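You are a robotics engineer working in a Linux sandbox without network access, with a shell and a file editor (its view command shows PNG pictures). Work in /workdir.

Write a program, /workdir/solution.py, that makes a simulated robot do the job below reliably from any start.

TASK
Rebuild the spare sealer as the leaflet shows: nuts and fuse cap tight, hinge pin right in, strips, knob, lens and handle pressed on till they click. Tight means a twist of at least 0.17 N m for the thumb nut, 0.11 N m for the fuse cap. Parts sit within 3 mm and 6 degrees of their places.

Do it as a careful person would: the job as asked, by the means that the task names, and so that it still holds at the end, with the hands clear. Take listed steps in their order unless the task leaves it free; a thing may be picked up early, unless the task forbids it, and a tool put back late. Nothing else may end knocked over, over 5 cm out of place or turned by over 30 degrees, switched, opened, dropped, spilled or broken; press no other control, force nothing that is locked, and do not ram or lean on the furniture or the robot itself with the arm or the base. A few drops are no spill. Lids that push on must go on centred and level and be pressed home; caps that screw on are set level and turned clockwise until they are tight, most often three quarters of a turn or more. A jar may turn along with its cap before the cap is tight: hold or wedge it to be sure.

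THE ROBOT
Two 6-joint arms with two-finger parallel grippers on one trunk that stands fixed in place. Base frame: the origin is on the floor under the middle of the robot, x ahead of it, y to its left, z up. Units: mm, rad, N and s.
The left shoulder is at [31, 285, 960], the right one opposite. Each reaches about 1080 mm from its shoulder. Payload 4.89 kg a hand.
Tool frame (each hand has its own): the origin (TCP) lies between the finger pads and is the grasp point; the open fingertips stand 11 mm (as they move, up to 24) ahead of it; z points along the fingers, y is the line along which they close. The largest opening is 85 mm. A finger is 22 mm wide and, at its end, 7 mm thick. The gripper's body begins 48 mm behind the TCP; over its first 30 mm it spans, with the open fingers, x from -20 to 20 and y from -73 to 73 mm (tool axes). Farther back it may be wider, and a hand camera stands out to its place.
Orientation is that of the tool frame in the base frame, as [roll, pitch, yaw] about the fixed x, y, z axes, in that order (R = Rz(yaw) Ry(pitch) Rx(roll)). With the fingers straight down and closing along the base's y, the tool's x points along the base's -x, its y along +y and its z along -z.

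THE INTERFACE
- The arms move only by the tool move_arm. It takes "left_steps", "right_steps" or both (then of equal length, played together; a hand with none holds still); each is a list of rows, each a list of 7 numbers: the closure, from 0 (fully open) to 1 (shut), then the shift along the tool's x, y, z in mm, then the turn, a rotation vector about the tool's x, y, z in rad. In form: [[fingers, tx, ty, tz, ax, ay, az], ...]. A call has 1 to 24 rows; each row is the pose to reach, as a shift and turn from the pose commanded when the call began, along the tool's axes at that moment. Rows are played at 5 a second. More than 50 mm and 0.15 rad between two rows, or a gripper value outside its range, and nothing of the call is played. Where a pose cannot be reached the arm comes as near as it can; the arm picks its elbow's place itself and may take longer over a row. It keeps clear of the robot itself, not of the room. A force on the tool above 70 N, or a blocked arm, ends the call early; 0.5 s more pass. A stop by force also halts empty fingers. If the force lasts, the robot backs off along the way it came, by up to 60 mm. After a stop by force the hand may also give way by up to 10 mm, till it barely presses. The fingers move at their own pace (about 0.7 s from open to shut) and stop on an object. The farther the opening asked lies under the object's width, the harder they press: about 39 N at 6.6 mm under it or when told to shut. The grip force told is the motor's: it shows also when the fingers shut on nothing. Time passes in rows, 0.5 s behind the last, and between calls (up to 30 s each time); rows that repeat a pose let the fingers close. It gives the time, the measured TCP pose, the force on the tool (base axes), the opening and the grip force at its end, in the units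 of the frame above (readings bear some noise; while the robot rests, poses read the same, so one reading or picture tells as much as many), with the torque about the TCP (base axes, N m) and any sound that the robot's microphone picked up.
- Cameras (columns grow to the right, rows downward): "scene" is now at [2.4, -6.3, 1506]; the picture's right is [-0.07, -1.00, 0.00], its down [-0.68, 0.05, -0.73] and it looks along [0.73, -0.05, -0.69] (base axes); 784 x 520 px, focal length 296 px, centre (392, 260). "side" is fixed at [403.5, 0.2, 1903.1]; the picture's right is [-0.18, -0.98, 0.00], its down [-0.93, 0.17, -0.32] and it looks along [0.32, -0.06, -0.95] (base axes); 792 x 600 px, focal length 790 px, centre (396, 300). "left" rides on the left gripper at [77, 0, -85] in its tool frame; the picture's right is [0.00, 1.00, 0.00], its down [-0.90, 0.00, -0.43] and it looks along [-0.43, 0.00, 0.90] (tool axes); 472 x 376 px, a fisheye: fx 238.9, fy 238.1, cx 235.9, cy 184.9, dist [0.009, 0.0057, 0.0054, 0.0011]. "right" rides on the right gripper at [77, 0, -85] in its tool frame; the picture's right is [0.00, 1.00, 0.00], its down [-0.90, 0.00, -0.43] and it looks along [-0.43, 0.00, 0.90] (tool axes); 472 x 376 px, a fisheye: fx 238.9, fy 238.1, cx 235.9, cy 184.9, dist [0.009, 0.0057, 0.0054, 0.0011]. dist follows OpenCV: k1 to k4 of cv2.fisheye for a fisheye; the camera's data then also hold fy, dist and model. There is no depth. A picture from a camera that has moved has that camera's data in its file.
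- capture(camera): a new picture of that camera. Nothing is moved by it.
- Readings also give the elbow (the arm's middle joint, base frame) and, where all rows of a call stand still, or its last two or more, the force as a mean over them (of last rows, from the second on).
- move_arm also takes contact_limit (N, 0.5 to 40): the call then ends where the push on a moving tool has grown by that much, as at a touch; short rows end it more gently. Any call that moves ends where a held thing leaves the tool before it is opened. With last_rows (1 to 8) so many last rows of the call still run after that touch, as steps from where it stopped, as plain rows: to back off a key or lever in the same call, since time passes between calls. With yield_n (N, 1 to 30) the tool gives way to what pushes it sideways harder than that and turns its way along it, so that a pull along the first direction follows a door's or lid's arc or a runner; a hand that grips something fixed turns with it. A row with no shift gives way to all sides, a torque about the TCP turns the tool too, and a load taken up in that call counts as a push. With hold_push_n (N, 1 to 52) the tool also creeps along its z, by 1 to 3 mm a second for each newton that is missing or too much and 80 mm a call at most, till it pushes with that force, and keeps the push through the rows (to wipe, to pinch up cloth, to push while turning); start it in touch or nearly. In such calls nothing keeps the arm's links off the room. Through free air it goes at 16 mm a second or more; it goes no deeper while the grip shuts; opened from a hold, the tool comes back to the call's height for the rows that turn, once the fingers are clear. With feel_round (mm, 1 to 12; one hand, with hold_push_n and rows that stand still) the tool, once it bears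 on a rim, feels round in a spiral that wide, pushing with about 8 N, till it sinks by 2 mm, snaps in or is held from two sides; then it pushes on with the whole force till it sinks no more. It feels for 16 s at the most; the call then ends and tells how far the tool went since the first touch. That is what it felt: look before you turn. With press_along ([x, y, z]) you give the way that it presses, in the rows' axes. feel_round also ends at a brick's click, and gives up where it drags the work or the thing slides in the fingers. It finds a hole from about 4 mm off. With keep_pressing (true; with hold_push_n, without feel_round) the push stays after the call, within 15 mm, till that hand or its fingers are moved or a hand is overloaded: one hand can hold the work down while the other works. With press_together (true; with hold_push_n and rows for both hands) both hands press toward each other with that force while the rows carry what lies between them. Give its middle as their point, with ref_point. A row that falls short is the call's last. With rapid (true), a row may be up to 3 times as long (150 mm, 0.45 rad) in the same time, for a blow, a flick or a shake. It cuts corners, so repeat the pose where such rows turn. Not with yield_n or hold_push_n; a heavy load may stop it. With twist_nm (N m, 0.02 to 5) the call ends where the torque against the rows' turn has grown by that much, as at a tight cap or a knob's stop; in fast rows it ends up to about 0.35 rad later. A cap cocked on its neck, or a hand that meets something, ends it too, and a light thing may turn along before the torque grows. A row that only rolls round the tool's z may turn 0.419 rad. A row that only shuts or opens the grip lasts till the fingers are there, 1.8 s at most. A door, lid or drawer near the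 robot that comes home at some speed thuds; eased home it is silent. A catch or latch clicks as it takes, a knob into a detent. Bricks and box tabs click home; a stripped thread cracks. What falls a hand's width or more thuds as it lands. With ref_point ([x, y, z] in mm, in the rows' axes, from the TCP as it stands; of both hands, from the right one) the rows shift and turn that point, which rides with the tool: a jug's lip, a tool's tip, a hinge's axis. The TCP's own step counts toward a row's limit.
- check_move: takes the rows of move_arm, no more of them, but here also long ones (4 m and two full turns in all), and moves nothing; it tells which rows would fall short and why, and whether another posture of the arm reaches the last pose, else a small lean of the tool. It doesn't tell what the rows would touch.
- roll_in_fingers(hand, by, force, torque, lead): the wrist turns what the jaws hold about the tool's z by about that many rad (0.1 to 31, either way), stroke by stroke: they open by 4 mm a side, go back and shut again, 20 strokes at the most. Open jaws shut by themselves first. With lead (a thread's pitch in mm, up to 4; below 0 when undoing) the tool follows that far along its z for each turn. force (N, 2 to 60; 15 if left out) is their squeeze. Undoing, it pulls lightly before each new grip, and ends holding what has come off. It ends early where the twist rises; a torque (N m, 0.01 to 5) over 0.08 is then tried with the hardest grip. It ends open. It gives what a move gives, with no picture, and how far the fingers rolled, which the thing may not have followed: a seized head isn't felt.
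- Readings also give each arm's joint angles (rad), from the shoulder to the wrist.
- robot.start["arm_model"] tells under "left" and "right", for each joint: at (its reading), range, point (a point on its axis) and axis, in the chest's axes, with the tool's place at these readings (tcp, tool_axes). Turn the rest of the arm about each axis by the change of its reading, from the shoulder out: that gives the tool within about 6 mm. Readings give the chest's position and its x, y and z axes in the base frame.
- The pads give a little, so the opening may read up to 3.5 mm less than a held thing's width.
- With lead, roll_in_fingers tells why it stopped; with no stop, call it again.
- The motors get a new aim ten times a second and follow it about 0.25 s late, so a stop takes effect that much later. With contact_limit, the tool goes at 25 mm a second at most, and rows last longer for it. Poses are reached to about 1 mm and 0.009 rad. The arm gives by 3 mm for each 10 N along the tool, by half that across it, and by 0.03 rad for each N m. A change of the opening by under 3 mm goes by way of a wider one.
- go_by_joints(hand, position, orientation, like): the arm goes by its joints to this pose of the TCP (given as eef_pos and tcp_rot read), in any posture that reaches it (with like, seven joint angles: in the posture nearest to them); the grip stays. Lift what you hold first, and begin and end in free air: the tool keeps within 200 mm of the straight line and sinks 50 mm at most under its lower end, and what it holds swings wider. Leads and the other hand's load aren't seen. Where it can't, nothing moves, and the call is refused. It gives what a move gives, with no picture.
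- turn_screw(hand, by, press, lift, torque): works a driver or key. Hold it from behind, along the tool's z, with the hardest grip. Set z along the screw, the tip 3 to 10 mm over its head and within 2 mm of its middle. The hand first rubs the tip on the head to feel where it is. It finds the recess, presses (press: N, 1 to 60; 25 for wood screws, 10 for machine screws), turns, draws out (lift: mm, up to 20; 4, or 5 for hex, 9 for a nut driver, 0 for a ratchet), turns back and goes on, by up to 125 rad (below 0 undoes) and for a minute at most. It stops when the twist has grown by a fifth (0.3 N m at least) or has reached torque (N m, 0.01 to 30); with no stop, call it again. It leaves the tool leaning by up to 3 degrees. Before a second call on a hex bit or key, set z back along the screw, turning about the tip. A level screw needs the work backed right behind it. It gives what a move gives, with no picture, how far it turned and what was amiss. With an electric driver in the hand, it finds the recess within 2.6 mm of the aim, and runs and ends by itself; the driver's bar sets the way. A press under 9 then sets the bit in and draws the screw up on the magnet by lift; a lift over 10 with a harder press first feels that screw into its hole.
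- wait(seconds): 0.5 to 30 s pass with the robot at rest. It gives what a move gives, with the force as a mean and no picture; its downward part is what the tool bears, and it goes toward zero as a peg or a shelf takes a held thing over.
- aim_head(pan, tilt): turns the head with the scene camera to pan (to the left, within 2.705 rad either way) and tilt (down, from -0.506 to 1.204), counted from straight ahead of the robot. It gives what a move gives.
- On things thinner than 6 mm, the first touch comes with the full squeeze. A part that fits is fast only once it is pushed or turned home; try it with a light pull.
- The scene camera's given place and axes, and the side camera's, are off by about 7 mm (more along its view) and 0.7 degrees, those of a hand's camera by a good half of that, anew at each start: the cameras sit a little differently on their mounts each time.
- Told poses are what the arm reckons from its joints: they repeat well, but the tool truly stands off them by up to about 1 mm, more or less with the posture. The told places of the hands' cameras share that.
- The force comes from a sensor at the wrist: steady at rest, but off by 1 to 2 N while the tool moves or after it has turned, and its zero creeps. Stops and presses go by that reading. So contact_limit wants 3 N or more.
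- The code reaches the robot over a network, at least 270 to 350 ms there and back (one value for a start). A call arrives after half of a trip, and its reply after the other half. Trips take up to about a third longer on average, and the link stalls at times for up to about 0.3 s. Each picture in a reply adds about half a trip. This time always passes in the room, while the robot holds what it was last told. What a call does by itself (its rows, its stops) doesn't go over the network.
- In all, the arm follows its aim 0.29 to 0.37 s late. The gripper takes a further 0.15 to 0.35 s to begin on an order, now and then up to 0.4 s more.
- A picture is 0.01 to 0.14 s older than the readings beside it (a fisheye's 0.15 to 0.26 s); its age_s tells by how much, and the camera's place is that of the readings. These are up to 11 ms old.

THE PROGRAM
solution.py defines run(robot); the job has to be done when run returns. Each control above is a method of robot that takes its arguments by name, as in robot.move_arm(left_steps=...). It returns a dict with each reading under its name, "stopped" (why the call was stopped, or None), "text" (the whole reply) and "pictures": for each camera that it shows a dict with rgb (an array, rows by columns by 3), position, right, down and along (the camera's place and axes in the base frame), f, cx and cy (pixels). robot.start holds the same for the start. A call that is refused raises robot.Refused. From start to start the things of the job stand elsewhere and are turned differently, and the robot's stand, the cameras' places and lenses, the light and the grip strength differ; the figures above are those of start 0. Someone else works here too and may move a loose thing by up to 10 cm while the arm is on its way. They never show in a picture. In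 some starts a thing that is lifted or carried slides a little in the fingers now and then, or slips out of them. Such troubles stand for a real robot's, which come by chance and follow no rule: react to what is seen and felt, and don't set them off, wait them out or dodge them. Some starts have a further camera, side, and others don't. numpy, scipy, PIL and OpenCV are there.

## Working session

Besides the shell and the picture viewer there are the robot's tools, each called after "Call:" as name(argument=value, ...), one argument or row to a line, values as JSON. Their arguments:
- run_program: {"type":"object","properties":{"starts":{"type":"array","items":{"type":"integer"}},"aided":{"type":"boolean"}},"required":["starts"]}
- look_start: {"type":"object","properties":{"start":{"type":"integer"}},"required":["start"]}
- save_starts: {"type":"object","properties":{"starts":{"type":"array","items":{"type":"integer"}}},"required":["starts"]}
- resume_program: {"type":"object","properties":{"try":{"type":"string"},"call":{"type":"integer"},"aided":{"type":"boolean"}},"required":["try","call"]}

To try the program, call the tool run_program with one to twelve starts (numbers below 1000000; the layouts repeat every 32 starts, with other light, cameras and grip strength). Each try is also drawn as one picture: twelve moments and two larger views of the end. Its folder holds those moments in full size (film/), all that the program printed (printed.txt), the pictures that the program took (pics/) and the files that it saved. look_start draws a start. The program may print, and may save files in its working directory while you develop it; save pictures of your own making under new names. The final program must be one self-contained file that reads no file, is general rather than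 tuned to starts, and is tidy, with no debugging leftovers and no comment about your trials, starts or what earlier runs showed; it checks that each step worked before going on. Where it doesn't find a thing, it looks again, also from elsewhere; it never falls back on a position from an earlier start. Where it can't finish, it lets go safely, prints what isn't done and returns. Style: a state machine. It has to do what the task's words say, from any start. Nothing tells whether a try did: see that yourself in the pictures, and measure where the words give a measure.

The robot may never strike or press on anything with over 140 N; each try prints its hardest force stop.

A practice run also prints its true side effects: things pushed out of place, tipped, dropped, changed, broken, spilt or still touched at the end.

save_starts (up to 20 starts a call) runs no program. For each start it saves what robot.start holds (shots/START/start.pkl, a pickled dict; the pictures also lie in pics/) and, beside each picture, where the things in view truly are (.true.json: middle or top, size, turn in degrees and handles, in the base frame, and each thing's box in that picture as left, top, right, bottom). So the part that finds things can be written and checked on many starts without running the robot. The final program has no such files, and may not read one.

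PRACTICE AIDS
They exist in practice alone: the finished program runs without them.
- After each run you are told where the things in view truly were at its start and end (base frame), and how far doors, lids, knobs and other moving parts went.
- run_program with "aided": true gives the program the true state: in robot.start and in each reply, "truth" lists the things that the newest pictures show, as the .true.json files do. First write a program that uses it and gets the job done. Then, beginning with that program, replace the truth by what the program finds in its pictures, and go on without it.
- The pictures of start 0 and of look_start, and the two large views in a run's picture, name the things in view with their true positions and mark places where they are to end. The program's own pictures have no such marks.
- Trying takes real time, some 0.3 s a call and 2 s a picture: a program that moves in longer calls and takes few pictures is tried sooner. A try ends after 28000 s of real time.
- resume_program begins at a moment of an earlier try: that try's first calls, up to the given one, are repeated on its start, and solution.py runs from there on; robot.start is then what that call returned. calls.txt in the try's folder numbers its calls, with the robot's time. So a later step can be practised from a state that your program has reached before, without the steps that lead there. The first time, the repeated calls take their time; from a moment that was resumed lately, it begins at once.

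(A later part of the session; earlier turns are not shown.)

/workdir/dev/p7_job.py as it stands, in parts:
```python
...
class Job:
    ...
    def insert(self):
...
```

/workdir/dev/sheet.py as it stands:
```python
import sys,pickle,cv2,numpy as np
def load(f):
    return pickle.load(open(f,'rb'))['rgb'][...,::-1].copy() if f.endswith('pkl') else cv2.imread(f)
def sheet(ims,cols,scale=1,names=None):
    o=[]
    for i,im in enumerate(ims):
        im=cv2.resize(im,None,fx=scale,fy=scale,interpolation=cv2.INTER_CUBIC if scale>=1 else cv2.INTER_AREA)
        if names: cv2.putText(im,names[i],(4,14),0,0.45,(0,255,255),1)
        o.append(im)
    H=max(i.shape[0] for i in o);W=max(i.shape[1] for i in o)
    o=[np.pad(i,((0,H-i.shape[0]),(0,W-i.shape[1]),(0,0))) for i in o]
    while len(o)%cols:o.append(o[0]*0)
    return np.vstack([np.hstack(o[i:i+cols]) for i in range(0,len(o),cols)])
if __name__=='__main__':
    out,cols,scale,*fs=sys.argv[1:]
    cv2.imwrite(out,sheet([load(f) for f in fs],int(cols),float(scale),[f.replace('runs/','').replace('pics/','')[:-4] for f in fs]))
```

```bash
cd /workdir && ls; ls runs; ls v | head -50; ls runs/010_start7; cut -c1-260 runs/010_start7/log.txt | sed -n 60,150p
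```

```text
dev
pics
runs
shots
solution.py
start0
v
003_start0
004_start0
004_start2
004_start5
005_start2
005_start34
005_start66
006_start6
007_start0
007_start11
007_start12
007_start13
007_start21
007_start22
007_start24
007_start25
007_start26
007_start5
007_start7
007_start9
008_start0
009_start11
009_start12
009_start21
009_start22
009_start24
009_start25
009_start26
009_start5
009_start7
009_start9
010_start7
a.png
b.png
lay0.png
lay1.png
lay2.png
lay3.png
lay4.png
lay5.png
lay6.png
lay7.png
calls.txt
film
film.png
log.txt
ov
pics
printed.txt
solution.py
st
SEEK heating element [-161.14   -0.03   17.48    0.07   -0.07   90.04] [0.8 0.8]
SEEK clamp strip [ 64.93 435.69   0.     0.     0.   170.14] [0.74 0.74 0.71]
SEEK clamp strip [-29.31 364.64   0.     0.     0.   158.65] [0.71 0.71 0.42]
SEEK spare sealer arm [-213.32   -1.38    9.1    -0.07   -0.07  -89.99] [0.47 0.46 0.28]
SEEK lens [ 118.07 -232.79    0.      0.      0.     -0.  ] [0.83 0.27 0.24]
SEEK thumb nut [ -85.49 -350.52    0.      0.      0.     -0.01] [0.56 0.53 0.39]
SEEK thumb nut [ -53.   -249.21    0.      0.      0.     -0.  ] [0.53 0.39 0.34]
SEEK rubber buffer [-232.28 -445.07    0.      0.      0.      0.  ] [0.55 0.19 0.17]
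SEEK ceramic bush [  36.21 -334.34    0.      0.      0.     -0.01] [0.84 0.84 0.43]
SEEK ceramic bush [ -85.26 -399.55    0.      0.      0.     -0.01] [0.84 0.43 0.35]
SEEK fuse cap [  69.85 -417.54    0.      0.      0.      0.02] [0.53 0.31 0.26]
SEEK timer knob [ -26.24 -515.62    0.      0.      0.      0.02] [0.83]
SEEK hinge pin [-169.81 -413.61    2.79 -115.04   14.    124.15] [0.57 0.56 0.37]
SEEK cartridge fuse [-263.   -261.31    0.      0.      0.     -0.01] [0.61 0.42 0.36]
== plan 0 insulating bar t93.9 call51 cpu23
PLAN left 0.5 last True play 12 hold [ 0.    0.   24.46] pitch 0 part [-114.31 -124.43   10.48    5.87   -4.94   99.72]
== pick 0 insulating bar t93.9 call51 cpu24
   #52 t119.9 r rows23 {'rapid': True} -> [-547.23 -933.83  390.2 ] F [3.5, -2.8, -1.2] M [0.44, 0.46, -0.01] gap 85.1 0.1  {"right joints allow a turn about the tool's z of": [3.142, -2.967]} 
   #53 t125.9 l rows23 {'rapid': True} -> [-114.41 -127.02   81.09] F [-1.1, -3.7, -0.1] M [0.53, -0.15, -0.03] gap 60.4 0.1  {"left joints allow a turn about the tool's z of": [1.92, -4.014]} 
   #54 capture left [[-113.3, -125.6, 17.5]]
      match 0.72 seen 1.00 [ 0.54 -0.45  0.  ] [-0.    0.   -0.03]
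CONFIRM [-0.    0.   -0.03] [ 0.54 -0.45  0.  ] 0.7162051191701431 1.0
   #55 t128.2 l rows1 {} -> [-112.21 -127.52   81.99] F [-1.3, -3.6, -0.9] M [0.5, -0.15, -0.03] gap 26.2 0.1  {"left joints allow a turn about the tool's z of": [1.92, -4.014]} 
   #56 t131.6 l rows12 {'contact_limit': 5} -> [-112.71 -127.92   34.39] F [0.2, -0.1, 0.7] M [0.01, 0.04, 0.02] gap 26.2 0.1  {"left joints allow a turn about the tool's z of": [1.92, -4.014]} 
   #57 t133.2 l rows1 {} -> [-112.71 -127.92   34.29] F [0.0, 0.2, 0.6] M [-0.02, 0.0, 0.02] gap 14.1 31.8  {"left joints allow a turn about the tool's z of": [1.92, -4.014]} 
== insert 0 insulating bar t133.2 call57 cpu24
   #58 t136.6 l rows12 {'rapid': False} -> [31.08 14.39 88.79] F [0.0, -0.2, 0.3] M [0.01, 0.01, 0.02] gap 14.1 32.5  {"left joints allow a turn about the tool's z of": [1.571, -4.538]} 
   #59 capture left [[31.5, 14.6, 72.5]]
      match 0.73 seen 0.63 [-0.1  -0.22 -0.  ] [-0.03 -0.   -0.06]
      match 0.72 seen 0.63 [-0.08 -0.33  0.07] [ 0.29 -0.   -0.04]
HELD [-0.22 -0.1   0.  ] [-0.   -0.03  0.06]
SEAT [0.17 0.02 0.28] 0.0
   #60 t138.5 l rows2 {} -> [31.38 14.39 82.69] F [0.0, -0.2, 0.4] M [0.03, 0.03, 0.01] gap 14.1 31.8  {"left joints allow a turn about the tool's z of": [1.571, -4.538]} 
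   #61 capture left [[31.5, 14.6, 66.5]]
      match 0.72 seen 0.63 [0.02 0.22 0.  ] [-0.    0.    0.03]
      match 0.72 seen 0.63 [0.04 0.25 0.39] [-0.19  0.    0.04]
HELD [ 0.22  0.02 -0.  ] [ 0.   -0.   -0.03]
SEAT [ 0.15 -0.17  0.31] 0.01
   #62 t140.2 l rows1 {} -> [30.18 15.19 81.59] F [0.4, -0.7, 0.4] M [0.09, 0.06, 0.01] gap 14.1 31.9  {"left joints allow a turn about the tool's z of": [1.571, -4.538]} 
OVER [-0.74 -0.05  7.26  0.    0.    0.  ]
   #63 t142.6 l rows5 {'contact_limit': 4} -> [29.88 14.99 73.79] F [0.2, 0.4, 0.3] M [-0.06, 0.0, -0.05] gap 14.1 32.1 stopped in row 5 (left hand): the force on the tool changed by as much {"left joints allow a turn about the tool's z of": [1.571, -4.538], '
OVER [-0.54 -0.35 -0.54  0.    0.    0.  ]
OVER [-0.54 -0.35 -0.54  0.    0.    0.  ]
   #64 t144.6 l rows1 {} -> [29.88 14.89 73.89] F [0.0, 0.0, 0.2] M [-0.02, 0.0, -0.02] gap 17.9 0.2  {"left joints allow a turn about the tool's z of": [1.571, -4.538]} 
   #65 t146.1 l rows2 {} -> [ 29.88  14.89 100.19] F [0.2, 0.1, -0.7] M [0.0, 0.03, 0.01] gap 17.9 0.0  {"left joints allow a turn about the tool's z of": [1.571, -4.538]} 
== check 0 insulating bar t146.1 call65 cpu24
   #66 t147.8 l rows1 {} -> [29.88 14.99 99.99] F [-0.1, 0.4, -0.7] M [-0.07, -0.02, -0.01] gap 70.3 0.1  {"left joints allow a turn about the tool's z of": [1.571, -4.538]} 
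   #67 capture left [[30.5, 15.6, 56.5]]
SEAT [0.38 0.05 0.19] 0.04
      match 0.75 seen 1.00 [-0.71  0.28 -0.6 ] [ 0.16 -0.02  0.09]
CHECK insulating bar [-0.28 -0.71 -0.6   0.02  0.16  0.09] 0.7484635372181465 1.0
== plan 1 ceramic bush t147.8 call67 cpu24
PLAN left 2.8 last True play 12 hold [-7.68  0.   27.3 ] pitch -30 part [  36.21 -334.34    0.      0.      0.     -0.01]
== pick 1 ceramic bush t147.8 call67 cpu25
   #68 t152.1 l rows12 {'rapid': True} -> [  28.69 -330.71   65.99] F [1.1, 3.6, -0.3] M [-0.45, 0.11, -0.25] gap 60.4 0.1  {"left joints allow a turn about the tool's z of": [2.967, -3.142]} 
   #69 capture left [[-83.9, -399.6, 6.5], [38.0, -334.4, 6.5]]
      match 0.88 seen 1.00 [0.88 0.05 0.  ] [0. 0. 0.]
CONFIRM [0. 0. 0.] [0.88 0.05 0.  ] 0.8765520184714949 1.0
   #70 t154.4 l rows1 {} -> [  30.89 -330.21   67.79] F [0.8, 3.1, -0.7] M [-0.42, 0.03, -0.22] gap 30.4 0.1  {"left joints allow a turn about the tool's z of": [2.967, -2.967]} 
   #71 t157.5 l rows11 {'contact_limit': 5} -> [  30.79 -330.51   26.89] F [0.3, 0.0, 0.9] M [0.05, 0.09, 0.01] gap 30.4 0.2  {"left joints allow a turn about the tool's z of": [2.967, -2.967]} 
   #72 t159.0 l rows1 {} -> [  30.69 -330.51   27.09] F [0.2, 0.3, 0.8] M [-0.02, 0.06, -0.02] gap 16.7 31.3  {"left joints allow a turn about the tool's z of": [2.967, -2.967]} 
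== insert 1 ceramic bush t159.0 call72 cpu25
   #73 t163.8 l rows19 {'rapid': False} -> [ 29.91 127.99 121.79] F [1.0, 4.0, 0.2] M [-0.47, 0.09, 0.04] gap 16.7 31.3  {"left joints allow a turn about the tool's z of": [4.538, -1.571]} 
   #74 capture left [[-83.9, -399.6, 6.5], [31.3, 136.6, 101.5]]
      match 0.47 seen 0.54 [0.07 0.65 0.03] [ 0.38 -0.07 -0.  ]
      match 0.72 seen 0.54 [-0.29 -1.05  1.21] [ 3.   -0.52 -0.  ]
HELD [ 0.34  0.11 -1.59] [ 0.   -3.04  0.  ]
SEAT [ 0.26 -0.24  0.25] 0.0
   #75 t165.7 l rows2 {} -> [ 30.11 129.89 115.79] F [0.9, 3.6, 0.7] M [-0.47, 0.09, 0.01] gap 16.7 31.4  {"left joints allow a turn about the tool's z of": [4.538, -1.571]} 
   #76 capture left [[-83.9, -399.6, 6.5], [31.3, 136.6, 95.5]]
      match 0.92 seen 0.54 [-0.2  -0.5  -0.01] [-0.28  0.05 -0.  ]
      match 0.90 seen 0.54 [-0.1  -0.17 -0.42] [-2.29  0.4  -0.  ]
HELD [ 0.48  0.11 -0.23] [-0.    0.28  0.  ]
SEAT [ 0.21 -0.21  0.66] 0.01
   #77 t167.4 l rows1 {} -> [ 29.41 130.59 114.19] F [1.3, 3.9, 0.4] M [-0.5, 0.16, 0.04] gap 16.7 31.7  {"left joints allow a turn about the tool's z of": [4.538, -1.571]} 
OVER [ 0.29  0.28 37.36  0.    0.    0.  ]
   #78 t168.9 l rows20 {'contact_limit': 4} -> [ 29.41 130.49 114.09] F [-0.4, -0.3, 0.0] M [0.06, -0.06, -0.01] gap 16.7 32.1 stopped in row 3 (left hand): the force on the tool changed by as much {"left joints allow a turn about the tool's z of": [4.538, -1.
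OVER [ 0.19  0.26 37.26  0.    0.    0.  ]
   #79 t175.8 l rows2 {'hold_push_n': 8, 'press_along': [0.45769345544594253, 5.051902066897479e-05, 0.8891100254320505], 'feel_round': 3} -> [ 29.41 127.99  77.49] F [-0.7, 0.8, 1.0] M [0.02, -0.05, 0.02] gap 16.7 31.6 stopped in row 2 (left hand): it sank an
OVER [-1.79 -0.23  0.75 -0.08 -1.07 -0.24]
OVER [-1.79 -0.23  0.75 -0.08 -1.07 -0.24]
   #80 t177.6 l rows1 {} -> [ 29.41 127.89  77.49] F [-0.4, 0.5, -0.3] M [-0.03, -0.05, 0.0] gap 22.0 0.2  {"left joints allow a turn about the tool's z of": [4.538, -1.571]} 
   #81 t178.7 l rows1 {} -> [ 29.41 127.79  92.79] F [-0.1, 0.2, -0.6] M [0.03, -0.04, 0.01] gap 22.0 0.1  {"left joints allow a turn about the tool's z of": [4.538, -1.571]} 
== check 1 ceramic bush t178.7 call81 cpu25
   #82 t180.5 l rows1 {} -> [ 29.51 127.79  92.89] F [0.3, 0.3, -0.2] M [-0.01, 0.03, 0.05] gap 69.5 0.1  {"left joints allow a turn about the tool's z of": [4.538, -1.571]} 
   #83 capture left [[-83.9, -399.6, 6.5], [31.3, 135.6, 56.5]]
SEAT [ 0.07 -0.26 -0.07] -0.09
      match 0.75 seen 0.76 [0.08 0.13 0.12] [ 0.12  0.08 -0.  ]
CHECK ceramic bush [-0.13  0.08  0.12 -0.08  0.12 -0.  ] 0.7477767251762321 0.7619047619047619
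== plan 2 ceramic bush t180.5 call83 cpu25
PLAN left 1.5 last True play 12 hold [-3.59  0.   27.38] pitch -15 part [ -85.26 -399.55    0.      0.      0.     -0.01]
```

View /workdir/start0/pics/000_side.png

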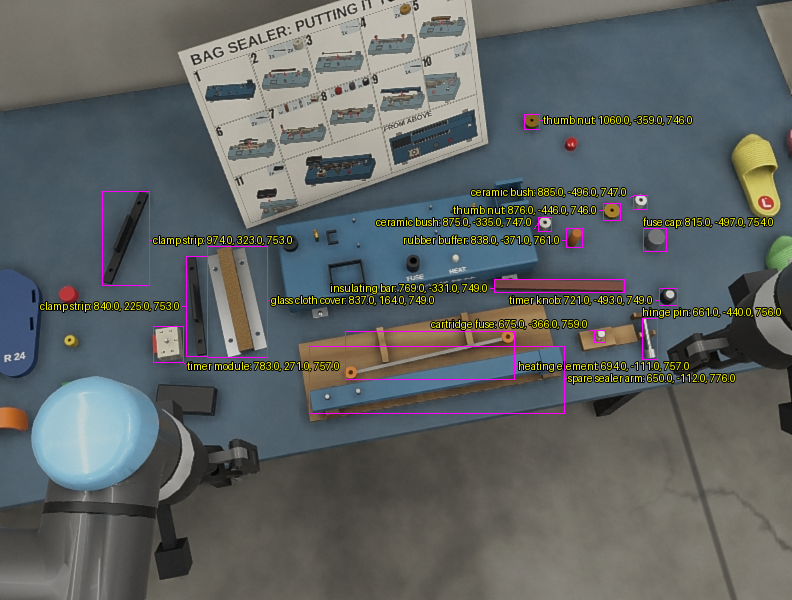

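```bash
cd /workdir && sed -e 's/{"left joints.*//; s/{"right joints.*//; s/.press_along.: \[[^]]*\]//' runs/010_start7/log.txt | cut -c1-200 | sed -n 150,262p
```

```text
PLAN left 1.5 last True play 12 hold [-3.59  0.   27.38] pitch -15 part [ -85.26 -399.55    0.      0.      0.     -0.01]
== pick 2 ceramic bush t180.5 call83 cpu26
   #84 t185.9 l rows16 {'rapid': True} -> [ -87.41 -396.98   68.19] F [-1.3, -4.5, -0.4] M [0.62, -0.16, 0.15] gap 60.8 0.0  
   #85 capture left [[-83.9, -399.6, 6.5], [31.3, 135.6, 56.5]]
      match 0.81 seen 1.00 [0.86 0.03 0.  ] [0. 0. 0.]
CONFIRM [0. 0. 0.] [0.86 0.03 0.  ] 0.8091594080738658 1.0
   #86 t188.2 l rows1 {} -> [ -86.61 -397.48   67.39] F [-1.3, -4.4, -0.4] M [0.57, -0.15, 0.16] gap 29.6 0.2  
   #87 t191.4 l rows11 {'contact_limit': 5} -> [ -86.71 -397.88   27.39] F [-0.3, 0.3, -0.3] M [-0.04, -0.08, 0.01] gap 29.6 0.1  
   #88 t193.2 l rows1 {} -> [ -86.61 -397.88   27.39] F [0.0, 0.1, 0.0] M [-0.02, -0.02, 0.01] gap 16.7 31.8  
== insert 2 ceramic bush t193.2 call88 cpu26
   #89 t196.7 l rows13 {'rapid': False} -> [  30.15 -102.71  123.19] F [-0.3, -1.3, 0.0] M [0.19, -0.04, 0.0] gap 16.7 31.5  
   #90 capture left [[30.7, -105.4, 104.5], [31.3, 135.6, 56.5]]
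      match 0.59 seen 0.56 [ 0.26 -1.73  0.06] [0.24 0.04 0.  ]
      match 0.99 seen 0.54 [-0.39  1.45  3.92] [-1.15 -0.2   0.  ]
HELD [ 0.43 -0.13 -4.17] [-0.   -1.17 -0.  ]
SEAT [ 0.18 -0.46  0.05] -0.08
   #91 t198.9 l rows3 {} -> [  30.56 -104.61  113.79] F [-0.7, -0.9, 0.0] M [0.12, -0.11, 0.04] gap 16.7 32.2  
   #92 capture left [[30.7, -107.4, 94.5], [31.3, 135.6, 56.5]]
      match 0.94 seen 0.54 [0.03 0.04 0.01] [ 0.1   0.01 -0.  ]
      match 0.94 seen 0.54 [-0.09  0.58  0.38] [ 0.83  0.14 -0.  ]
HELD [ 0.03  0.04 -0.02] [-0.   0.1  0. ]
SEAT [ 0.14 -0.4   0.07] -0.14
   #93 t200.7 l rows1 {} -> [  30.56 -104.81  111.89] F [-1.1, -1.5, 1.0] M [0.21, -0.09, 0.04] gap 16.7 32.4  
OVER [ 0.26  0.41 38.33  0.    0.    0.  ]
   #94 t202.1 l rows20 {'contact_limit': 4} -> [  30.46 -104.71  111.89] F [-0.4, -0.4, 1.1] M [0.05, -0.01, 0.0] gap 16.7 31.7 stopped in row 3 (left hand): the force on the tool changed by as much 
OVER [ 0.14  0.33 38.33  0.    0.    0.  ]
   #95 t208.6 l rows2 {'hold_push_n': 8, , 'feel_round': 3} -> [  30.35 -101.51   93.89] F [-0.4, -0.4, 0.7] M [0.0, -0.01, -0.01] gap 16.7 32.1 stopped in row 2 (left hand): it sank and bears again, 
OVER [-2.97  0.81 20.33  0.09 -0.16 -0.17]
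OVER [-2.97  0.81 20.33  0.09 -0.16 -0.17]
   #96 t210.1 l rows11 {'contact_limit': 4} -> [  30.25 -101.51   93.89] F [-0.4, 0.2, 1.0] M [0.0, -0.03, 0.01] gap 16.7 31.9 stopped in row 3 (left hand): the force on the tool changed by as much 
OVER [-2.98  0.71 20.33  0.09 -0.16 -0.17]
   #97 t214.7 l rows2 {'hold_push_n': 8, , 'feel_round': 3} -> [  29.75 -101.91   75.79] F [0.5, -0.1, 0.7] M [-0.01, 0.06, 0.01] gap 16.3 32.1 stopped in row 2 (left hand): it sank and bears again, o
OVER [-2.6   0.15  2.24  0.09 -0.33 -0.17]
OVER [-2.6   0.15  2.24  0.09 -0.33 -0.17]
   #98 t216.7 l rows1 {} -> [  29.75 -101.91   75.79] F [0.2, -0.2, 0.0] M [0.03, 0.04, 0.0] gap 22.0 0.0  
   #99 t218.2 l rows3 {} -> [  29.45 -101.91  134.39] F [0.0, 0.3, -0.8] M [-0.04, 0.0, -0.01] gap 22.0 0.1  
== check 2 ceramic bush t218.2 call99 cpu26
   #100 t220.2 l rows1 {} -> [  29.55 -101.91  134.29] F [-0.2, 0.2, -0.9] M [-0.05, -0.03, 0.01] gap 70.7 0.0  
   #101 capture left [[29.7, -104.4, 56.5], [31.3, 135.6, 56.5]]
SEAT [ 0.32 -0.05 -0.02] -0.09
      match 0.89 seen 0.89 [-0.62 -0.08  0.19] [-0.06 -0.15 -0.  ]
CHECK ceramic bush [ 0.08 -0.62  0.19  0.15 -0.06 -0.  ] 0.8919501453502601 0.8888888888888888
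== plan 3 heating element t220.2 call101 cpu26
PLAN left 0.6 last True play 12 hold [ 0.    0.   22.45] pitch 0 part [-161.14   -0.03   17.48    0.07   -0.07   90.04]
== pick 3 heating element t220.2 call101 cpu26
   #102 t224.0 l rows8 {'rapid': True} -> [-160.7     0.21   82.49] F [0.0, -0.9, 0.0] M [0.14, 0.0, 0.01] gap 59.7 0.0  
   #103 capture left [[-160.5, 0.3, 20.5]]
      match 0.79 seen 0.98 [ 0.18 -0.52  0.  ] [ 0.  -0.  -0.1]
CONFIRM [ 0.  -0.  -0.1] [ 0.18 -0.52  0.  ] 0.785693361516977 0.9786324786324786
   #104 t226.3 l rows1 {} -> [-160.3    -0.19   83.49] F [-0.2, -0.7, 0.1] M [0.13, 0.0, 0.01] gap 17.5 0.0  
   #105 t229.4 l rows11 {'contact_limit': 5} -> [-160.4    -0.09   40.49] F [0.1, 0.1, 0.6] M [-0.01, -0.01, 0.01] gap 17.5 0.1  
   #106 t231.0 l rows1 {} -> [-160.4    -0.09   40.59] F [-0.2, 0.0, 0.5] M [0.0, -0.04, 0.01] gap 4.9 28.9  
== insert 3 heating element t231.0 call106 cpu27
   #107 t233.7 l rows9 {'rapid': False} -> [ 30.28  14.19 118.89] F [-0.1, 0.2, -0.3] M [-0.05, -0.03, -0.01] gap 4.9 28.9  
   #108 capture left [[30.5, 14.6, 98.5]]
      match 0.68 seen 0.37 [-0.07 -0.02  0.  ] [-0.06  0.   -0.04]
      match 0.68 seen 0.39 [-0.2  -0.83  1.02] [-2.02 -0.   -0.15]
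HELD [-0.02 -0.07 -0.  ] [ 0.   -0.06  0.04]
SEAT [ 0.22 -0.07  0.11] -0.0
   #109 t235.6 l rows2 {} -> [ 30.68  15.49 112.39] F [0.2, 0.1, 0.0] M [-0.02, -0.02, -0.01] gap 4.9 29.2  
   #110 capture left [[30.5, 15.6, 92.5]]
      match 0.65 seen 0.37 [-0.13 -0.01  0.  ] [-0.02  0.   -0.11]
      match 0.65 seen 0.38 [-0.13 -0.02  0.92] [-0.54  0.   -0.1 ]
HELD [-0.01 -0.13 -0.  ] [ 0.   -0.02  0.11]
SEAT [ 0.34 -0.18  0.33] 0.01
   #111 t237.4 l rows1 {} -> [ 31.38  15.69 111.39] F [0.0, -0.1, -0.4] M [0.01, -0.03, 0.0] gap 4.9 28.8  
OVER [-0.38  0.84 23.96  0.    0.    0.  ]
   #112 t238.9 l rows9 {'contact_limit': 4} -> [ 31.18  15.69 107.39] F [-0.2, 0.3, 0.2] M [-0.03, -0.01, -0.02] gap 0.0 26.1 stopped in row 4 (left hand): the held thing left the tool; the comman 
OVER [-0.38  0.64 19.96  0.    0.    0.  ]
   #113 t257.7 l rows2 {'hold_push_n': 8, , 'feel_round': 3} -> [34.67 17.1  88.19] F [-3.0, 2.3, 7.7] M [0.04, 0.06, -0.03] gap 0.0 25.5  
OVER [-1.82  4.15  0.75  0.03  0.1   0.06]
OVER [-1.82  4.15  0.75  0.03  0.1   0.06]
   #114 t259.6 l rows1 {} -> [34.77 17.2  88.69] F [-1.0, -0.4, 2.8] M [0.07, -0.03, -0.02] gap 9.9 0.4  
   #115 t260.7 l rows1 {} -> [35.08 15.9  91.49] F [0.3, -0.2, -0.1] M [0.04, 0.06, -0.01] gap 9.9 0.1  
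== check 3 heating element t260.7 call115 cpu27
   #116 t262.9 l rows1 {} -> [35.18 16.   91.69] F [0.1, -0.3, 0.1] M [0.07, 0.02, -0.02] gap 70.3 0.2  
   #117 capture left [[29.5, 14.6, 66.5]]
SEAT [ 0.2  -0.17 -0.03] 0.02
      match 0.84 seen 0.62 [-0.97 -0.69  0.02] [-0.01  0.14 -0.09]
CHECK heating element [ 0.69 -0.97  0.02 -0.14 -0.01 -0.09] 0.8361541729807004 0.6223175965665236
== plan 4 thumb nut t262.9 call117 cpu27
PLAN left 0.7 last True play 12 hold [-1.76  0.   26.38] pitch -7 part [ -85.49 -350.52    0.      0.      0.     -0.01]
== pick 4 thumb nut t262.9 call117 cpu28
   #118 t267.6 l rows13 {'rapid': True} -> [ -87.28 -349.68   66.19] F [0.6, 2.8, 0.5] M [-0.35, 0.09, -0.05] gap 60.4 0.0  
   #119 capture left [[-51.1, -249.5, 5.5], [-84.0, -350.6, 5.5]]
      match 0.54 seen 1.00 [ 1.01 -0.47  0.  ] [0. 0. 0.]
CONFIRM [0. 0. 0.] [ 1.01 -0.47  0.  ] 0.5396551171936356 1.0
   #120 t269.9 l rows1 {} -> [ -85.38 -350.28   66.09] F [0.4, 2.8, 0.8] M [-0.37, 0.06, -0.07] gap 37.2 0.1  
   #121 t273.0 l rows11 {'contact_limit': 5} -> [ -85.18 -350.28   26.39] F [0.2, -0.7, 0.5] M [0.11, 0.03, 0.03] gap 37.2 0.0  
   #122 t274.8 l rows1 {} -> [ -85.18 -350.28   26.59] F [0.3, -0.2, -0.2] M [0.02, 0.05, 0.02] gap 24.3 31.8  
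== insert 4 thumb nut t274.8 call122 cpu28
   #123 t278.9 l rows16 {'rapid': False} -> [ 29.2  134.99 123.89] F [0.5, 0.8, 0.0] M [-0.09, 0.06, 0.01] gap 24.3 31.4  
   #124 capture left [[-51.1, -249.5, 5.5], [30.3, 135.6, 103.5]]
      match 0.13 seen 0.62 [ 0.24 -0.08  0.01] [-0.    0.24  0.  ]
      match 0.39 seen 0.65 [ 3.75 -0.07 -2.2 ] [ 0.03 13.86  0.05]
HELD [-3.42 -0.07  2.68] [ 0.   13.86 -0.  ]
SEAT [-0.3   0.03  0.02] 0.03
   #125 t281.2 l rows4 {} -> [ 18.8  135.07 115.69] F [0.8, 2.0, -0.5] M [-0.27, 0.1, -0.08] gap 24.3 32.1  
   #126 capture left [[-51.1, -249.5, 5.5], [25.3, 135.6, 96.5]]
      match 0.37 seen 0.68 [-0.16 -0.35 -0.03] [-0.01  0.2  -0.02]
      match 0.48 seen 0.69 [ 2.18 -0.43 -1.84] [-0.01  0.43 -0.02]
HELD [-1.37 -0.43  2.51] [0.02 0.43 0.02]
SEAT [ 0.07  0.34 -0.1 ] 0.02
   #127 t283.0 l rows1 {} -> [ 16.4  135.67 116.49] F [0.5, 1.3, -0.3] M [-0.18, 0.04, -0.04] gap 24.3 31.7  
OVER [ 0.19 -0.15 18.02  0.    0.    0.  ]
   #128 t285.0 l rows10 {'contact_limit': 4} -> [ 16.6  135.47 111.29] F [-0.3, 0.4, 0.6] M [-0.06, 0.02, 0.01] gap 24.3 31.4 stopped in row 6 (left hand): the force on the tool changed by as much 
OVER [ 0.39 -0.35 12.82  0.    0.    0.  ]
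   #129 t291.4 l rows2 {'hold_push_n': 8, , 'feel_round': 3} -> [ 11.5  134.86 102.79] F [-1.4, 0.5, 0.7] M [-0.06, 0.02, -0.04] gap 23.2 32.1 stopped in row 2 (left hand): it sank and bears again, or
OVER [-4.49 -0.68  4.42  0.44 -0.44  0.2 ]
OVER [-4.49 -0.68  4.42  0.44 -0.44  0.2 ]
   #130 t292.9 l rows1 {} -> [ 12.2  134.86 102.29] F [0.0, 0.1, 0.6] M [0.0, 0.06, -0.01] gap 29.3 0.0  
   #131 t294.1 l rows1 {} -> [ 12.   134.96 114.79] F [0.2, -0.1, -0.3] M [0.02, 0.03, 0.0] gap 29.3 0.1  
== screw 4 thumb nut t294.1 call131 cpu28
```

```bash
cd /workdir && sed -e 's/{"left joints.*//; s/{"right joints.*//; s/.press_along.: \[[^]]*\]//' runs/010_start7/log.txt | cut -c1-170 | sed -n 263,282p; df -h /workdir | tail -1; du -sh runs; cut -c1-420 runs/006_start6/printed.txt | tail -22
```

```text
   #132 t297.7 l rows13 {'rapid': True} -> [ 31.4  135.69 129.09] F [1.0, 5.2, 1.1] M [-0.68, 0.12, -0.03] gap 50.5 0.1  
   #133 capture left [[-51.1, -249.5, 5.5], [-17.7, 139.5, 55.5]]
SEAT [-0.11  0.    0.24] -0.02
   #134 t299.8 l rows1 {} -> [ 30.5  135.29 129.19] F [1.3, 5.0, 0.8] M [-0.64, 0.15, -0.03] gap 32.3 0.0  
   #135 t302.2 l rows7 {'contact_limit': 6} -> [ 30.4  134.99  96.99] F [0.4, -0.2, 0.2] M [0.04, 0.03, 0.01] gap 32.3 0.1  
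   #136 t303.9 l rows1 {} -> [ 30.4  134.89  96.79] F [0.6, 0.8, 0.1] M [0.11, -0.07, -0.02] gap 5.3 31.8  
   #137 t312.1 l rows24 {'twist_nm': 0.34} -> [ 29.8  135.39  96.59] F [-2.8, -4.3, 1.9] M [0.92, -0.29, 0.17] gap 5.7 32.3  
   #138 t316.4 l rows17 {'twist_nm': 0.34} -> [ 29.7  134.89  96.39] F [-1.0, -2.8, 2.7] M [0.5, -0.15, 0.08] gap 5.7 31.8  
   #139 t318.0 l rows1 {} -> [ 29.4  134.69  95.19] F [-0.8, -3.9, -0.4] M [0.53, -0.08, -0.01] gap 31.9 0.1  
   #140 t321.7 l rows14 {'rapid': True} -> [ 30.2  134.69  96.39] F [1.8, 7.0, 0.2] M [-0.97, 0.18, 0.0] gap 31.9 0.0  
   #141 t323.9 l rows1 {} -> [ 30.3  135.09  96.29] F [2.1, 8.3, 0.3] M [-0.95, -0.01, -0.02] gap 5.3 31.3  
   #142 t332.5 l rows24 {'twist_nm': 0.34} -> [ 29.9  135.19  96.39] F [-3.1, -3.9, -0.9] M [1.04, -0.14, 0.12] gap 5.7 31.9  
   #143 t336.8 l rows17 {'twist_nm': 0.34} -> [ 29.6  134.59  96.19] F [-1.6, -3.2, 3.1] M [0.55, -0.14, 0.07] gap 5.7 32.0  
   #144 t338.6 l rows1 {} -> [ 29.5  134.79  95.19] F [-1.4, -4.0, 0.1] M [0.53, -0.19, -0.01] gap 31.9 0.1  
   #145 t342.4 l rows14 {'rapid': True} -> [ 29.8  134.99  96.49] F [2.1, 6.4, 0.8] M [-0.84, 0.24, -0.01] gap 31.9 0.0  
   #146 t344.1 l rows1 {} -> [ 29.9  135.29  96.59] F [1.9, 8.1, 1.7] M [-0.92, 0.31, 0.0] gap 5.3 31.5  
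   #147 t352.2 l rows24 {'twist_nm': 0.34} -> [ 29.4  135.49  96.59] F [-5.7, -3.7, -0.6] M [0.87, -0.14, 0.14] gap 5.7 31.1  
   #148 t356.6 l rows17 {'twist_nm': 0.34} -> [ 29.9  134.89  96.59] F [-1.3, -3.1, 2.0] M [0.54, -0.21, 0.07] gap 5.7 31.1  
   #149 t358.2 l rows1 {} -> [ 30.   134.89  95.49] F [-0.8, -4.4, -0.3] M [0.62, -0.06, -0.01] gap 31.9 0.0  
   #150 t361.9 l rows14 {'rapid': True} -> [ 30.1  134.89  96.89] F [1.9, 6.9, 0.6] M [-0.93, 0.2, 0.0] gap 32.3 0.1  
/dev/vda        252G  2.3G   79G   3% /
614M	runs
```

```bash
cd /workdir && ls runs/006_start6 runs/005_start2; cat runs/006_start6/calls.txt | cut -c1-200 | tail -22; grep -il roll_in runs/00[3-8]*/solution.py | head; grep -h -i -B1 -A1 "rolled" runs/00[3-8]*/*.txt | cut -c1-500 | head -30
```

```text
runs/005_start2:
bar_held.pkl
bar_in.pkl
bar_left.pkl
bar_over.pkl
bush2_held.pkl
bush2_in.pkl
bush2_left.pkl
bush2_over.pkl
bush_held.pkl
bush_in.pkl
bush_left.pkl
bush_over.pkl
calls.txt
el_held.pkl
el_in.pkl
el_left.pkl
el_over.pkl
film
film.png
log.txt
nut_held.pkl
nut_in.pkl
nut_left.pkl
nut_over.pkl
pics
printed.txt
solution.py

runs/006_start6:
arm_held.pkl
arm_in.pkl
arm_left.pkl
arm_over.pkl
calls.txt
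cov_held.pkl
cov_in.pkl
cov_left.pkl
cov_over.pkl
film
film.png
knob_held.pkl
knob_in.pkl
knob_left.pkl
knob_over.pkl
log.txt
pics
pin_held.pkl
pin_in.pkl
pin_left.pkl
pin_over.pkl
printed.txt
r00.pkl
r01.pkl
r02.pkl
r03.pkl
r04.pkl
r05.pkl
r06.pkl
r07.pkl
r08.pkl
r09.pkl
r10.pkl
r11.pkl
r12.pkl
r13.pkl
solution.py
str_held.pkl
str_in.pkl
str_left.pkl
str_over.pkl
tim_held.pkl
tim_in.pkl
tim_left.pkl
tim_over.pkl
125 224.6 s move_arm
126 224.9 s capture
127 225.4 s capture
128 228.4 s move_arm
129 229.9 s move_arm
130 232.9 s move_arm
131 234.6 s move_arm
132 236.1 s move_arm
133 236.5 s capture
134 238.3 s move_arm
135 243.7 s move_arm
136 245.0 s move_arm
137 245.4 s capture
138 249.2 s move_arm
139 249.7 s capture
140 267.3 s move_arm
141 267.7 s capture
142 270.8 s move_arm
143 273.3 s move_arm
144 275.1 s move_arm
145 275.4 s capture
146 275.9 s capture
runs/005_start2/solution.py
runs/005_start34/solution.py
runs/005_start66/solution.py
nut pressed t 204.2 [892.5, -215.2, 843.5] [-3.14, -0.005, -1.571] F [-0.8, 0.2, 4.8] M [-0.05, 0.04, 0.04] gap 24.8 23.5 
roll t 270.0 [892.9, -214.9, 840.1] [-3.128, 0.002, 0.522] F [-0.9, 2.7, -3.8] M [-0.53, -0.19, -0.08] gap 38.0 0.0  fingers rolled: 19.897 strokes: 7
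   TRUE thumb nut [([893.0, -215.0, 819.0], -103.0, 0), ([896.0, -449.0, 746.0], -129.0, 0)]
roll t 332.9 [892.7, -214.6, 837.9] [-3.133, -0.009, 0.523] F [-0.9, 2.0, -4.2] M [-0.42, -0.2, -0.08] gap 38.0 0.1  fingers rolled: 15.708 strokes: 6
   TRUE thumb nut [([893.0, -215.0, 817.0], 81.0, 0), ([896.0, -449.0, 746.0], -129.0, 0)]
--
cap pressed t 56.7 [825.0, -109.6, 841.5] [-3.14, 0.003, -2.791] F [-1.1, -0.2, 4.4] M [-0.06, -0.01, 0.01] gap 27.6 40.8 
roll t 121.9 [824.9, -109.4, 837.0] [3.133, 0.005, 0.691] F [0.4, 11.4, 0.6] M [-1.58, -0.03, -0.04] gap 41.6 0.0  fingers rolled: 18.5 strokes: 7
   TRUE fuse cap [([825.0, -110.0, 819.0], -111.0, 0)]
roll t 145.5 [824.7, -109.7, 836.8] [-3.14, -0.005, -2.068] F [-0.2, -2.8, -0.2] M [0.39, 0.03, 0.03] gap 41.2 0.0 the twist at the wrist rose to the torque asked for fingers rolled: 0.524 strokes: 2 stopped: the twist at the wrist rose to the torque asked for
   TRUE fuse cap [([825.0, -110.0, 818.0], -149.0, 0)]
```

```bash
cd /workdir && grep -h -i -B7 -A2 "rolled" runs/005_start2/log.txt runs/005_start34/log.txt runs/005_start66/log.txt | cut -c1-260 ; grep -n "roll_in" runs/005_start2/solution.py; grep -h -E "^(arm|pin|knob|str|tim|cov)" runs/006_start6/log.txt | cut -c1-230 | head -50
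```

```text
   TRUE heating element [([893.0, -95.0, 807.0], -90.0, 0)]
nut down t 188.9 [798.7, -337.7, 767.3] [3.142, -0.002, -2.098] F [1.0, -0.1, 0.9] M [0.01, 0.16, 0.02] gap 38.9 0.1 
nut shut t 190.6 [798.7, -337.7, 767.5] [3.142, -0.001, -2.089] F [0.0, -0.5, 0.9] M [0.04, 0.0, 0.01] gap 25.3 24.0 
nut over t 199.0 [893.0, -215.6, 855.1] [3.14, 0.005, -1.573] F [0.7, -0.6, 1.0] M [0.12, 0.11, 0.02] gap 24.8 24.1 
  goal [ 893.3 -215.   837. ]
nut lowered t 201.3 [892.5, -215.1, 843.5] [-3.14, -0.005, -1.573] F [-0.5, 0.8, 1.1] M [-0.1, 0.02, 0.02] gap 24.8 23.9 stopped in row 5 (right hand): the force on the tool changed by as much as was asked; the commanded pose now lies on the row's line, as far
nut pressed t 204.2 [892.5, -215.2, 843.5] [-3.14, -0.005, -1.571] F [-0.8, 0.2, 4.8] M [-0.05, 0.04, 0.04] gap 24.8 23.5 
roll t 270.0 [892.9, -214.9, 840.1] [-3.128, 0.002, 0.522] F [-0.9, 2.7, -3.8] M [-0.53, -0.19, -0.08] gap 38.0 0.0  fingers rolled: 19.897 strokes: 7
   TRUE thumb nut [([893.0, -215.0, 819.0], -103.0, 0), ([896.0, -449.0, 746.0], -129.0, 0)]
roll t 332.9 [892.7, -214.6, 837.9] [-3.133, -0.009, 0.523] F [-0.9, 2.0, -4.2] M [-0.42, -0.2, -0.08] gap 38.0 0.1  fingers rolled: 15.708 strokes: 6
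   TRUE thumb nut [([893.0, -215.0, 817.0], 81.0, 0), ([896.0, -449.0, 746.0], -129.0, 0)]
--
   TRUE cartridge fuse [([825.0, -110.0, 809.0], 93.0, 0)]
cap down t 39.7 [748.2, -383.9, 772.5] [3.141, 0.004, 3.138] F [-0.3, 0.2, -0.4] M [-0.01, -0.06, -0.04] gap 42.4 0.1 
cap shut t 41.3 [747.9, -383.9, 772.6] [3.14, -0.003, 3.138] F [-0.5, 0.1, 0.4] M [-0.03, -0.05, -0.01] gap 27.6 40.7 
cap over t 50.6 [825.0, -110.1, 865.5] [-3.136, -0.007, -2.792] F [-0.5, -2.3, -0.1] M [0.35, -0.07, 0.02] gap 27.6 41.0 
  goal [ 825.3 -110.   836. ]
cap lowered t 53.8 [825.0, -109.6, 841.5] [-3.14, 0.003, -2.793] F [0.3, 0.3, 0.7] M [-0.08, 0.02, 0.02] gap 27.6 41.4 stopped in row 8 (right hand): the force on the tool changed by as much as was asked; the commanded pose now lies on the row's line, as far a
cap pressed t 56.7 [825.0, -109.6, 841.5] [-3.14, 0.003, -2.791] F [-1.1, -0.2, 4.4] M [-0.06, -0.01, 0.01] gap 27.6 40.8 
roll t 121.9 [824.9, -109.4, 837.0] [3.133, 0.005, 0.691] F [0.4, 11.4, 0.6] M [-1.58, -0.03, -0.04] gap 41.6 0.0  fingers rolled: 18.5 strokes: 7
   TRUE fuse cap [([825.0, -110.0, 819.0], -111.0, 0)]
roll t 145.5 [824.7, -109.7, 836.8] [-3.14, -0.005, -2.068] F [-0.2, -2.8, -0.2] M [0.39, 0.03, 0.03] gap 41.2 0.0 the twist at the wrist rose to the torque asked for fingers rolled: 0.524 strokes: 2 stopped: the twist at the wrist rose to the torque asked for
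   TRUE fuse cap [([825.0, -110.0, 818.0], -149.0, 0)]
lens down t 158.1 [897.4, -353.3, 786.1] [3.138, 0.005, -3.14] F [-0.7, -1.0, 0.9] M [0.13, -0.09, 0.01] gap 32.5 0.2 stopped in row 4 (right hand): the force on the tool changed by as much as was asked; the commanded pose now lies on the row's line, as far al
19:            R.upd(robot.roll_in_fingers(hand='right',by=20,force=20,torque=0.22,lead=1.0)); R.say('roll'); tr(R,'thumb nut')
40:            R.upd(robot.roll_in_fingers(hand='right',by=20,force=20,torque=0.15,lead=2.0)); R.say('roll'); tr(R,'fuse cap')
cov down t 37.5 [901.1, 246.0, 773.2] [-3.136, 0.002, -2.792] F [0.1, -0.5, 0.2] gap 36.5 0.0
cov shut t 39.3 [901.1, 246.0, 773.0] [-3.136, 0.0, -2.792] F [0.2, 0.0, 0.0] gap 21.9 32.7
cov over t 49.6 [889.0, 27.1, 861.5] [3.131, 0.009, 1.736] F [-5.5, -0.3, 1.9] gap 21.9 33.0 left hand out of reach, approached as far as the arm can: row 2 (row 2: joint 3 at its end (1 is at the shoulder); short by 18.0 mm and 0
cov lowered t 52.3 [888.9, 19.2, 844.6] [3.13, 0.009, 1.663] F [-0.1, -0.2, -0.1] gap 21.9 32.6 left hand out of reach, approached as far as the arm can: row 6 (row 6: joint 3 at its end (1 is at the shoulder); short by 5.0 mm and
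cov felt t 70.7 [890.9, 19.8, 831.9] [3.131, 0.011, 1.649] F [-0.9, 2.4, 9.2] gap 21.9 33.0 left hand out of reach, approached as far as the arm can: row 2 (row 2: joint 3 at its end (1 is at the shoulder); short by 0.0 mm and 0.0
str down t 85.0 [833.8, 328.0, 780.5] [-3.142, -0.171, 3.122] F [-0.4, 0.3, 0.1] gap 19.2 0.0
str shut t 86.7 [833.8, 328.0, 780.6] [3.14, -0.171, 3.122] F [-0.2, 0.0, 0.1] gap 5.1 30.4
str over t 96.3 [863.9, 45.9, 879.6] [3.131, -0.168, 1.78] F [-4.6, 0.0, 1.7] gap 4.9 30.4 left hand out of reach, approached as far as the arm can: row 1 (row 1: joint 3 at its end (1 is at the shoulder); short by 12.0 mm and 0.0
str lowered t 99.0 [864.4, 34.5, 865.0] [3.13, -0.166, 1.719] F [-0.4, -0.2, -0.1] gap 4.9 30.7 left hand out of reach, approached as far as the arm can: row 6 (row 6: joint 3 at its end (1 is at the shoulder); short by 5.0 mm and
str pressed t 101.9 [863.9, 34.8, 840.7] [3.119, -0.169, 1.721] F [-3.6, 1.7, 30.4] gap 4.9 30.2
tim down t 117.4 [619.7, 267.8, 773.4] [-3.138, -0.003, -2.813] F [-0.2, 0.2, -0.1] gap 50.8 0.0
tim shut t 119.7 [619.7, 267.8, 773.6] [-3.138, -0.003, -2.813] F [-0.3, -0.1, 0.1] gap 36.7 32.4
tim over t 130.5 [826.6, 89.8, 835.5] [-3.135, -0.005, 1.569] F [-5.7, -0.3, 2.0] gap 36.7 32.3
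tim lowered t 132.4 [826.2, 89.7, 831.1] [-3.136, -0.007, 1.571] F [-0.3, 0.2, 1.0] gap 36.7 32.5 stopped in row 3 : TOUCH
tim felt t 137.2 [826.3, 89.5, 823.6] [-3.138, -0.005, 1.583] F [-0.4, -0.4, 1.0] gap 36.7 32.4 the left tool went since the first touch: [0.0, -0.5, -7.3] stopped in row 2 : it sank and bears again, or is held from two sides
knob down t 156.2 [835.9, -440.7, 767.1] [3.14, 0.0, -3.142] F [-0.2, -0.1, -0.3] gap 36.7 0.0
knob shut t 157.6 [835.7, -440.9, 767.6] [3.14, 0.0, -3.142] F [0.1, 0.0, 0.1] gap 22.7 33.0
knob over t 167.5 [825.6, 82.5, 866.6] [3.139, 0.012, -2.621] F [-0.8, -0.2, -1.0] gap 22.7 32.4 right hand out of reach, approached as far as the arm can: row 1 (row 1: joint 3 at its end (1 is at the shoulder); short by 13.0 mm 
knob lowered t 170.2 [825.9, 86.4, 852.5] [3.138, 0.014, -2.621] F [0.1, 0.3, 0.9] gap 22.7 32.7 right hand out of reach, approached as far as the arm can: row 6 (row 6: joint 3 at its end (1 is at the shoulder); short by 5.0 mm a
knob pressed t 173.2 [826.8, 87.8, 840.5] [3.136, 0.024, -2.621] F [1.0, 4.9, 24.8] gap 22.4 33.0
arm down t 187.2 [650.1, -67.6, 798.1] [3.14, 0.002, -1.571] F [0.1, 0.2, 0.0] gap 44.3 0.1
arm shut t 189.5 [650.0, -67.6, 798.3] [3.14, 0.002, -1.569] F [-0.6, -0.1, -0.1] gap 30.0 32.8
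arm over t 198.0 [892.0, -56.6, 898.1] [-3.138, 0.0, -1.569] F [0.0, 0.5, -3.5] gap 30.0 33.3 right hand out of reach, approached as far as the arm can: row 1 (row 1: joint 3 at its end (1 is at the shoulder); short by 4.0 mm and 
arm lowered t 201.8 [893.3, -56.7, 860.1] [-3.138, 0.0, -1.569] F [0.3, -0.6, -4.1] gap 30.0 32.8 stopped in row 12 : TOUCH
arm felt t 219.8 [893.7, -57.0, 854.4] [3.138, 0.028, -1.572] F [-4.8, -1.0, 5.6] gap 30.0 32.6 the right tool went since the first touch: [0.8, -0.4, -0.5]
pin down t 232.9 [705.6, -319.9, 781.0] [3.141, -0.002, -0.557] F [0.0, -0.6, 0.1] gap 30.8 0.6 stopped in row 5 : TOUCH
pin shut t 234.6 [699.6, -329.4, 781.5] [3.105, 0.0, -0.56] F [-18.8, -27.9, 6.3] gap 6.5 32.2
pin over t 245.0 [811.3, -170.0, 849.1] [3.14, 0.002, 3.136] F [1.8, -0.5, 3.2] gap 0.0 26.6
pin in t 249.2 [859.7, -169.6, 848.9] [3.14, 0.002, 3.138] F [-1.0, 0.0, -0.1] gap 0.0 26.2 stopped in row 14 : TOUCH
pin felt t 267.3 [859.7, -168.3, 850.5] [3.122, 0.0, 3.14] F [-7.9, 1.3, 3.4] gap 0.0 26.9 the right tool went since the first touch: [0.0, 1.6, 1.5]
pin pressed t 270.8 [859.8, -168.3, 850.5] [3.133, -0.007, 3.142] F [-22.7, -1.1, 6.3] gap 0.0 26.3
```

```bash
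cd /workdir && ls runs/010_start7/pics | grep png | tail -22 | tr '\n' ' '; grep -c capture runs/010_start7/log.txt; grep capture runs/010_start7/log.txt | tail -21 | cut -c1-20 | tr '\n' ' '
```

```text
064_right.png 066_right.png 070_left.png 077_left.png 079_left.png 087_left.png 089_left.png 095_left.png 097_left.png 106_left.png 109_left.png 115_left.png 117_left.png 128_left.png 130_left.png 136_left.png 138_left.png 146_left.png 148_left.png 154_left.png 156_left.png 164_left.png 44
   #51 capture right    #54 capture left     #59 capture left     #61 capture left     #67 capture left     #69 capture left     #74 capture left     #76 capture left     #83 capture left     #85 capture left     #90 capture left     #92 capture left     #101 capture left    #103 capture left    #108 capture left    #110 capture left    #117 capture left    #119 capture left    #124 capture left    #126 capture left    #133 capture left 
```

```bash
cd /workdir && cat > /tmp/a.py <<'E'
import cv2,numpy as np,sys
sys.path.insert(0,'dev')
from sheet import sheet
ims=[]
for n in (95,115,138,148,154,156):
    im=cv2.imread(f'runs/010_start7/pics/{n:03d}_left.png')
    ims.append(cv2.resize(im[170:300,171:301],None,fx=4,fy=4,interpolation=cv2.INTER_CUBIC))
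cv2.imwrite('v/a.png',sheet(ims,3,1,['95','115','138','148','154','156']))
im=cv2.imread('runs/010_start7/pics/154_left.png')[...,::-1]
for y in range(180,290,6): print(y,im[y,236],im[y,222])
E
python3 /tmp/a.py
```

```text
180 [154  82  37] [59 65 65]
186 [155  88  23] [167 124  93]
192 [210 152  44] [151 123 113]
198 [176 125  31] [117 146 160]
204 [135  93  22] [124 161 177]
210 [84 82 31] [105 131 134]
216 [96 85 28] [66 65 29]
222 [198 140  37] [159 117  39]
228 [189 134  37] [169 117  30]
234 [47 30  4] [165 114  30]
240 [168 121  37] [166 115  31]
246 [200 141  41] [205 173 131]
252 [245 228 205] [253 248 237]
258 [237 223 201] [253 247 238]
264 [250 238 219] [254 248 239]
270 [244 231 211] [253 248 240]
276 [233 219 197] [252 247 239]
282 [249 238 219] [252 246 238]
288 [248 238 223] [251 246 238]
```

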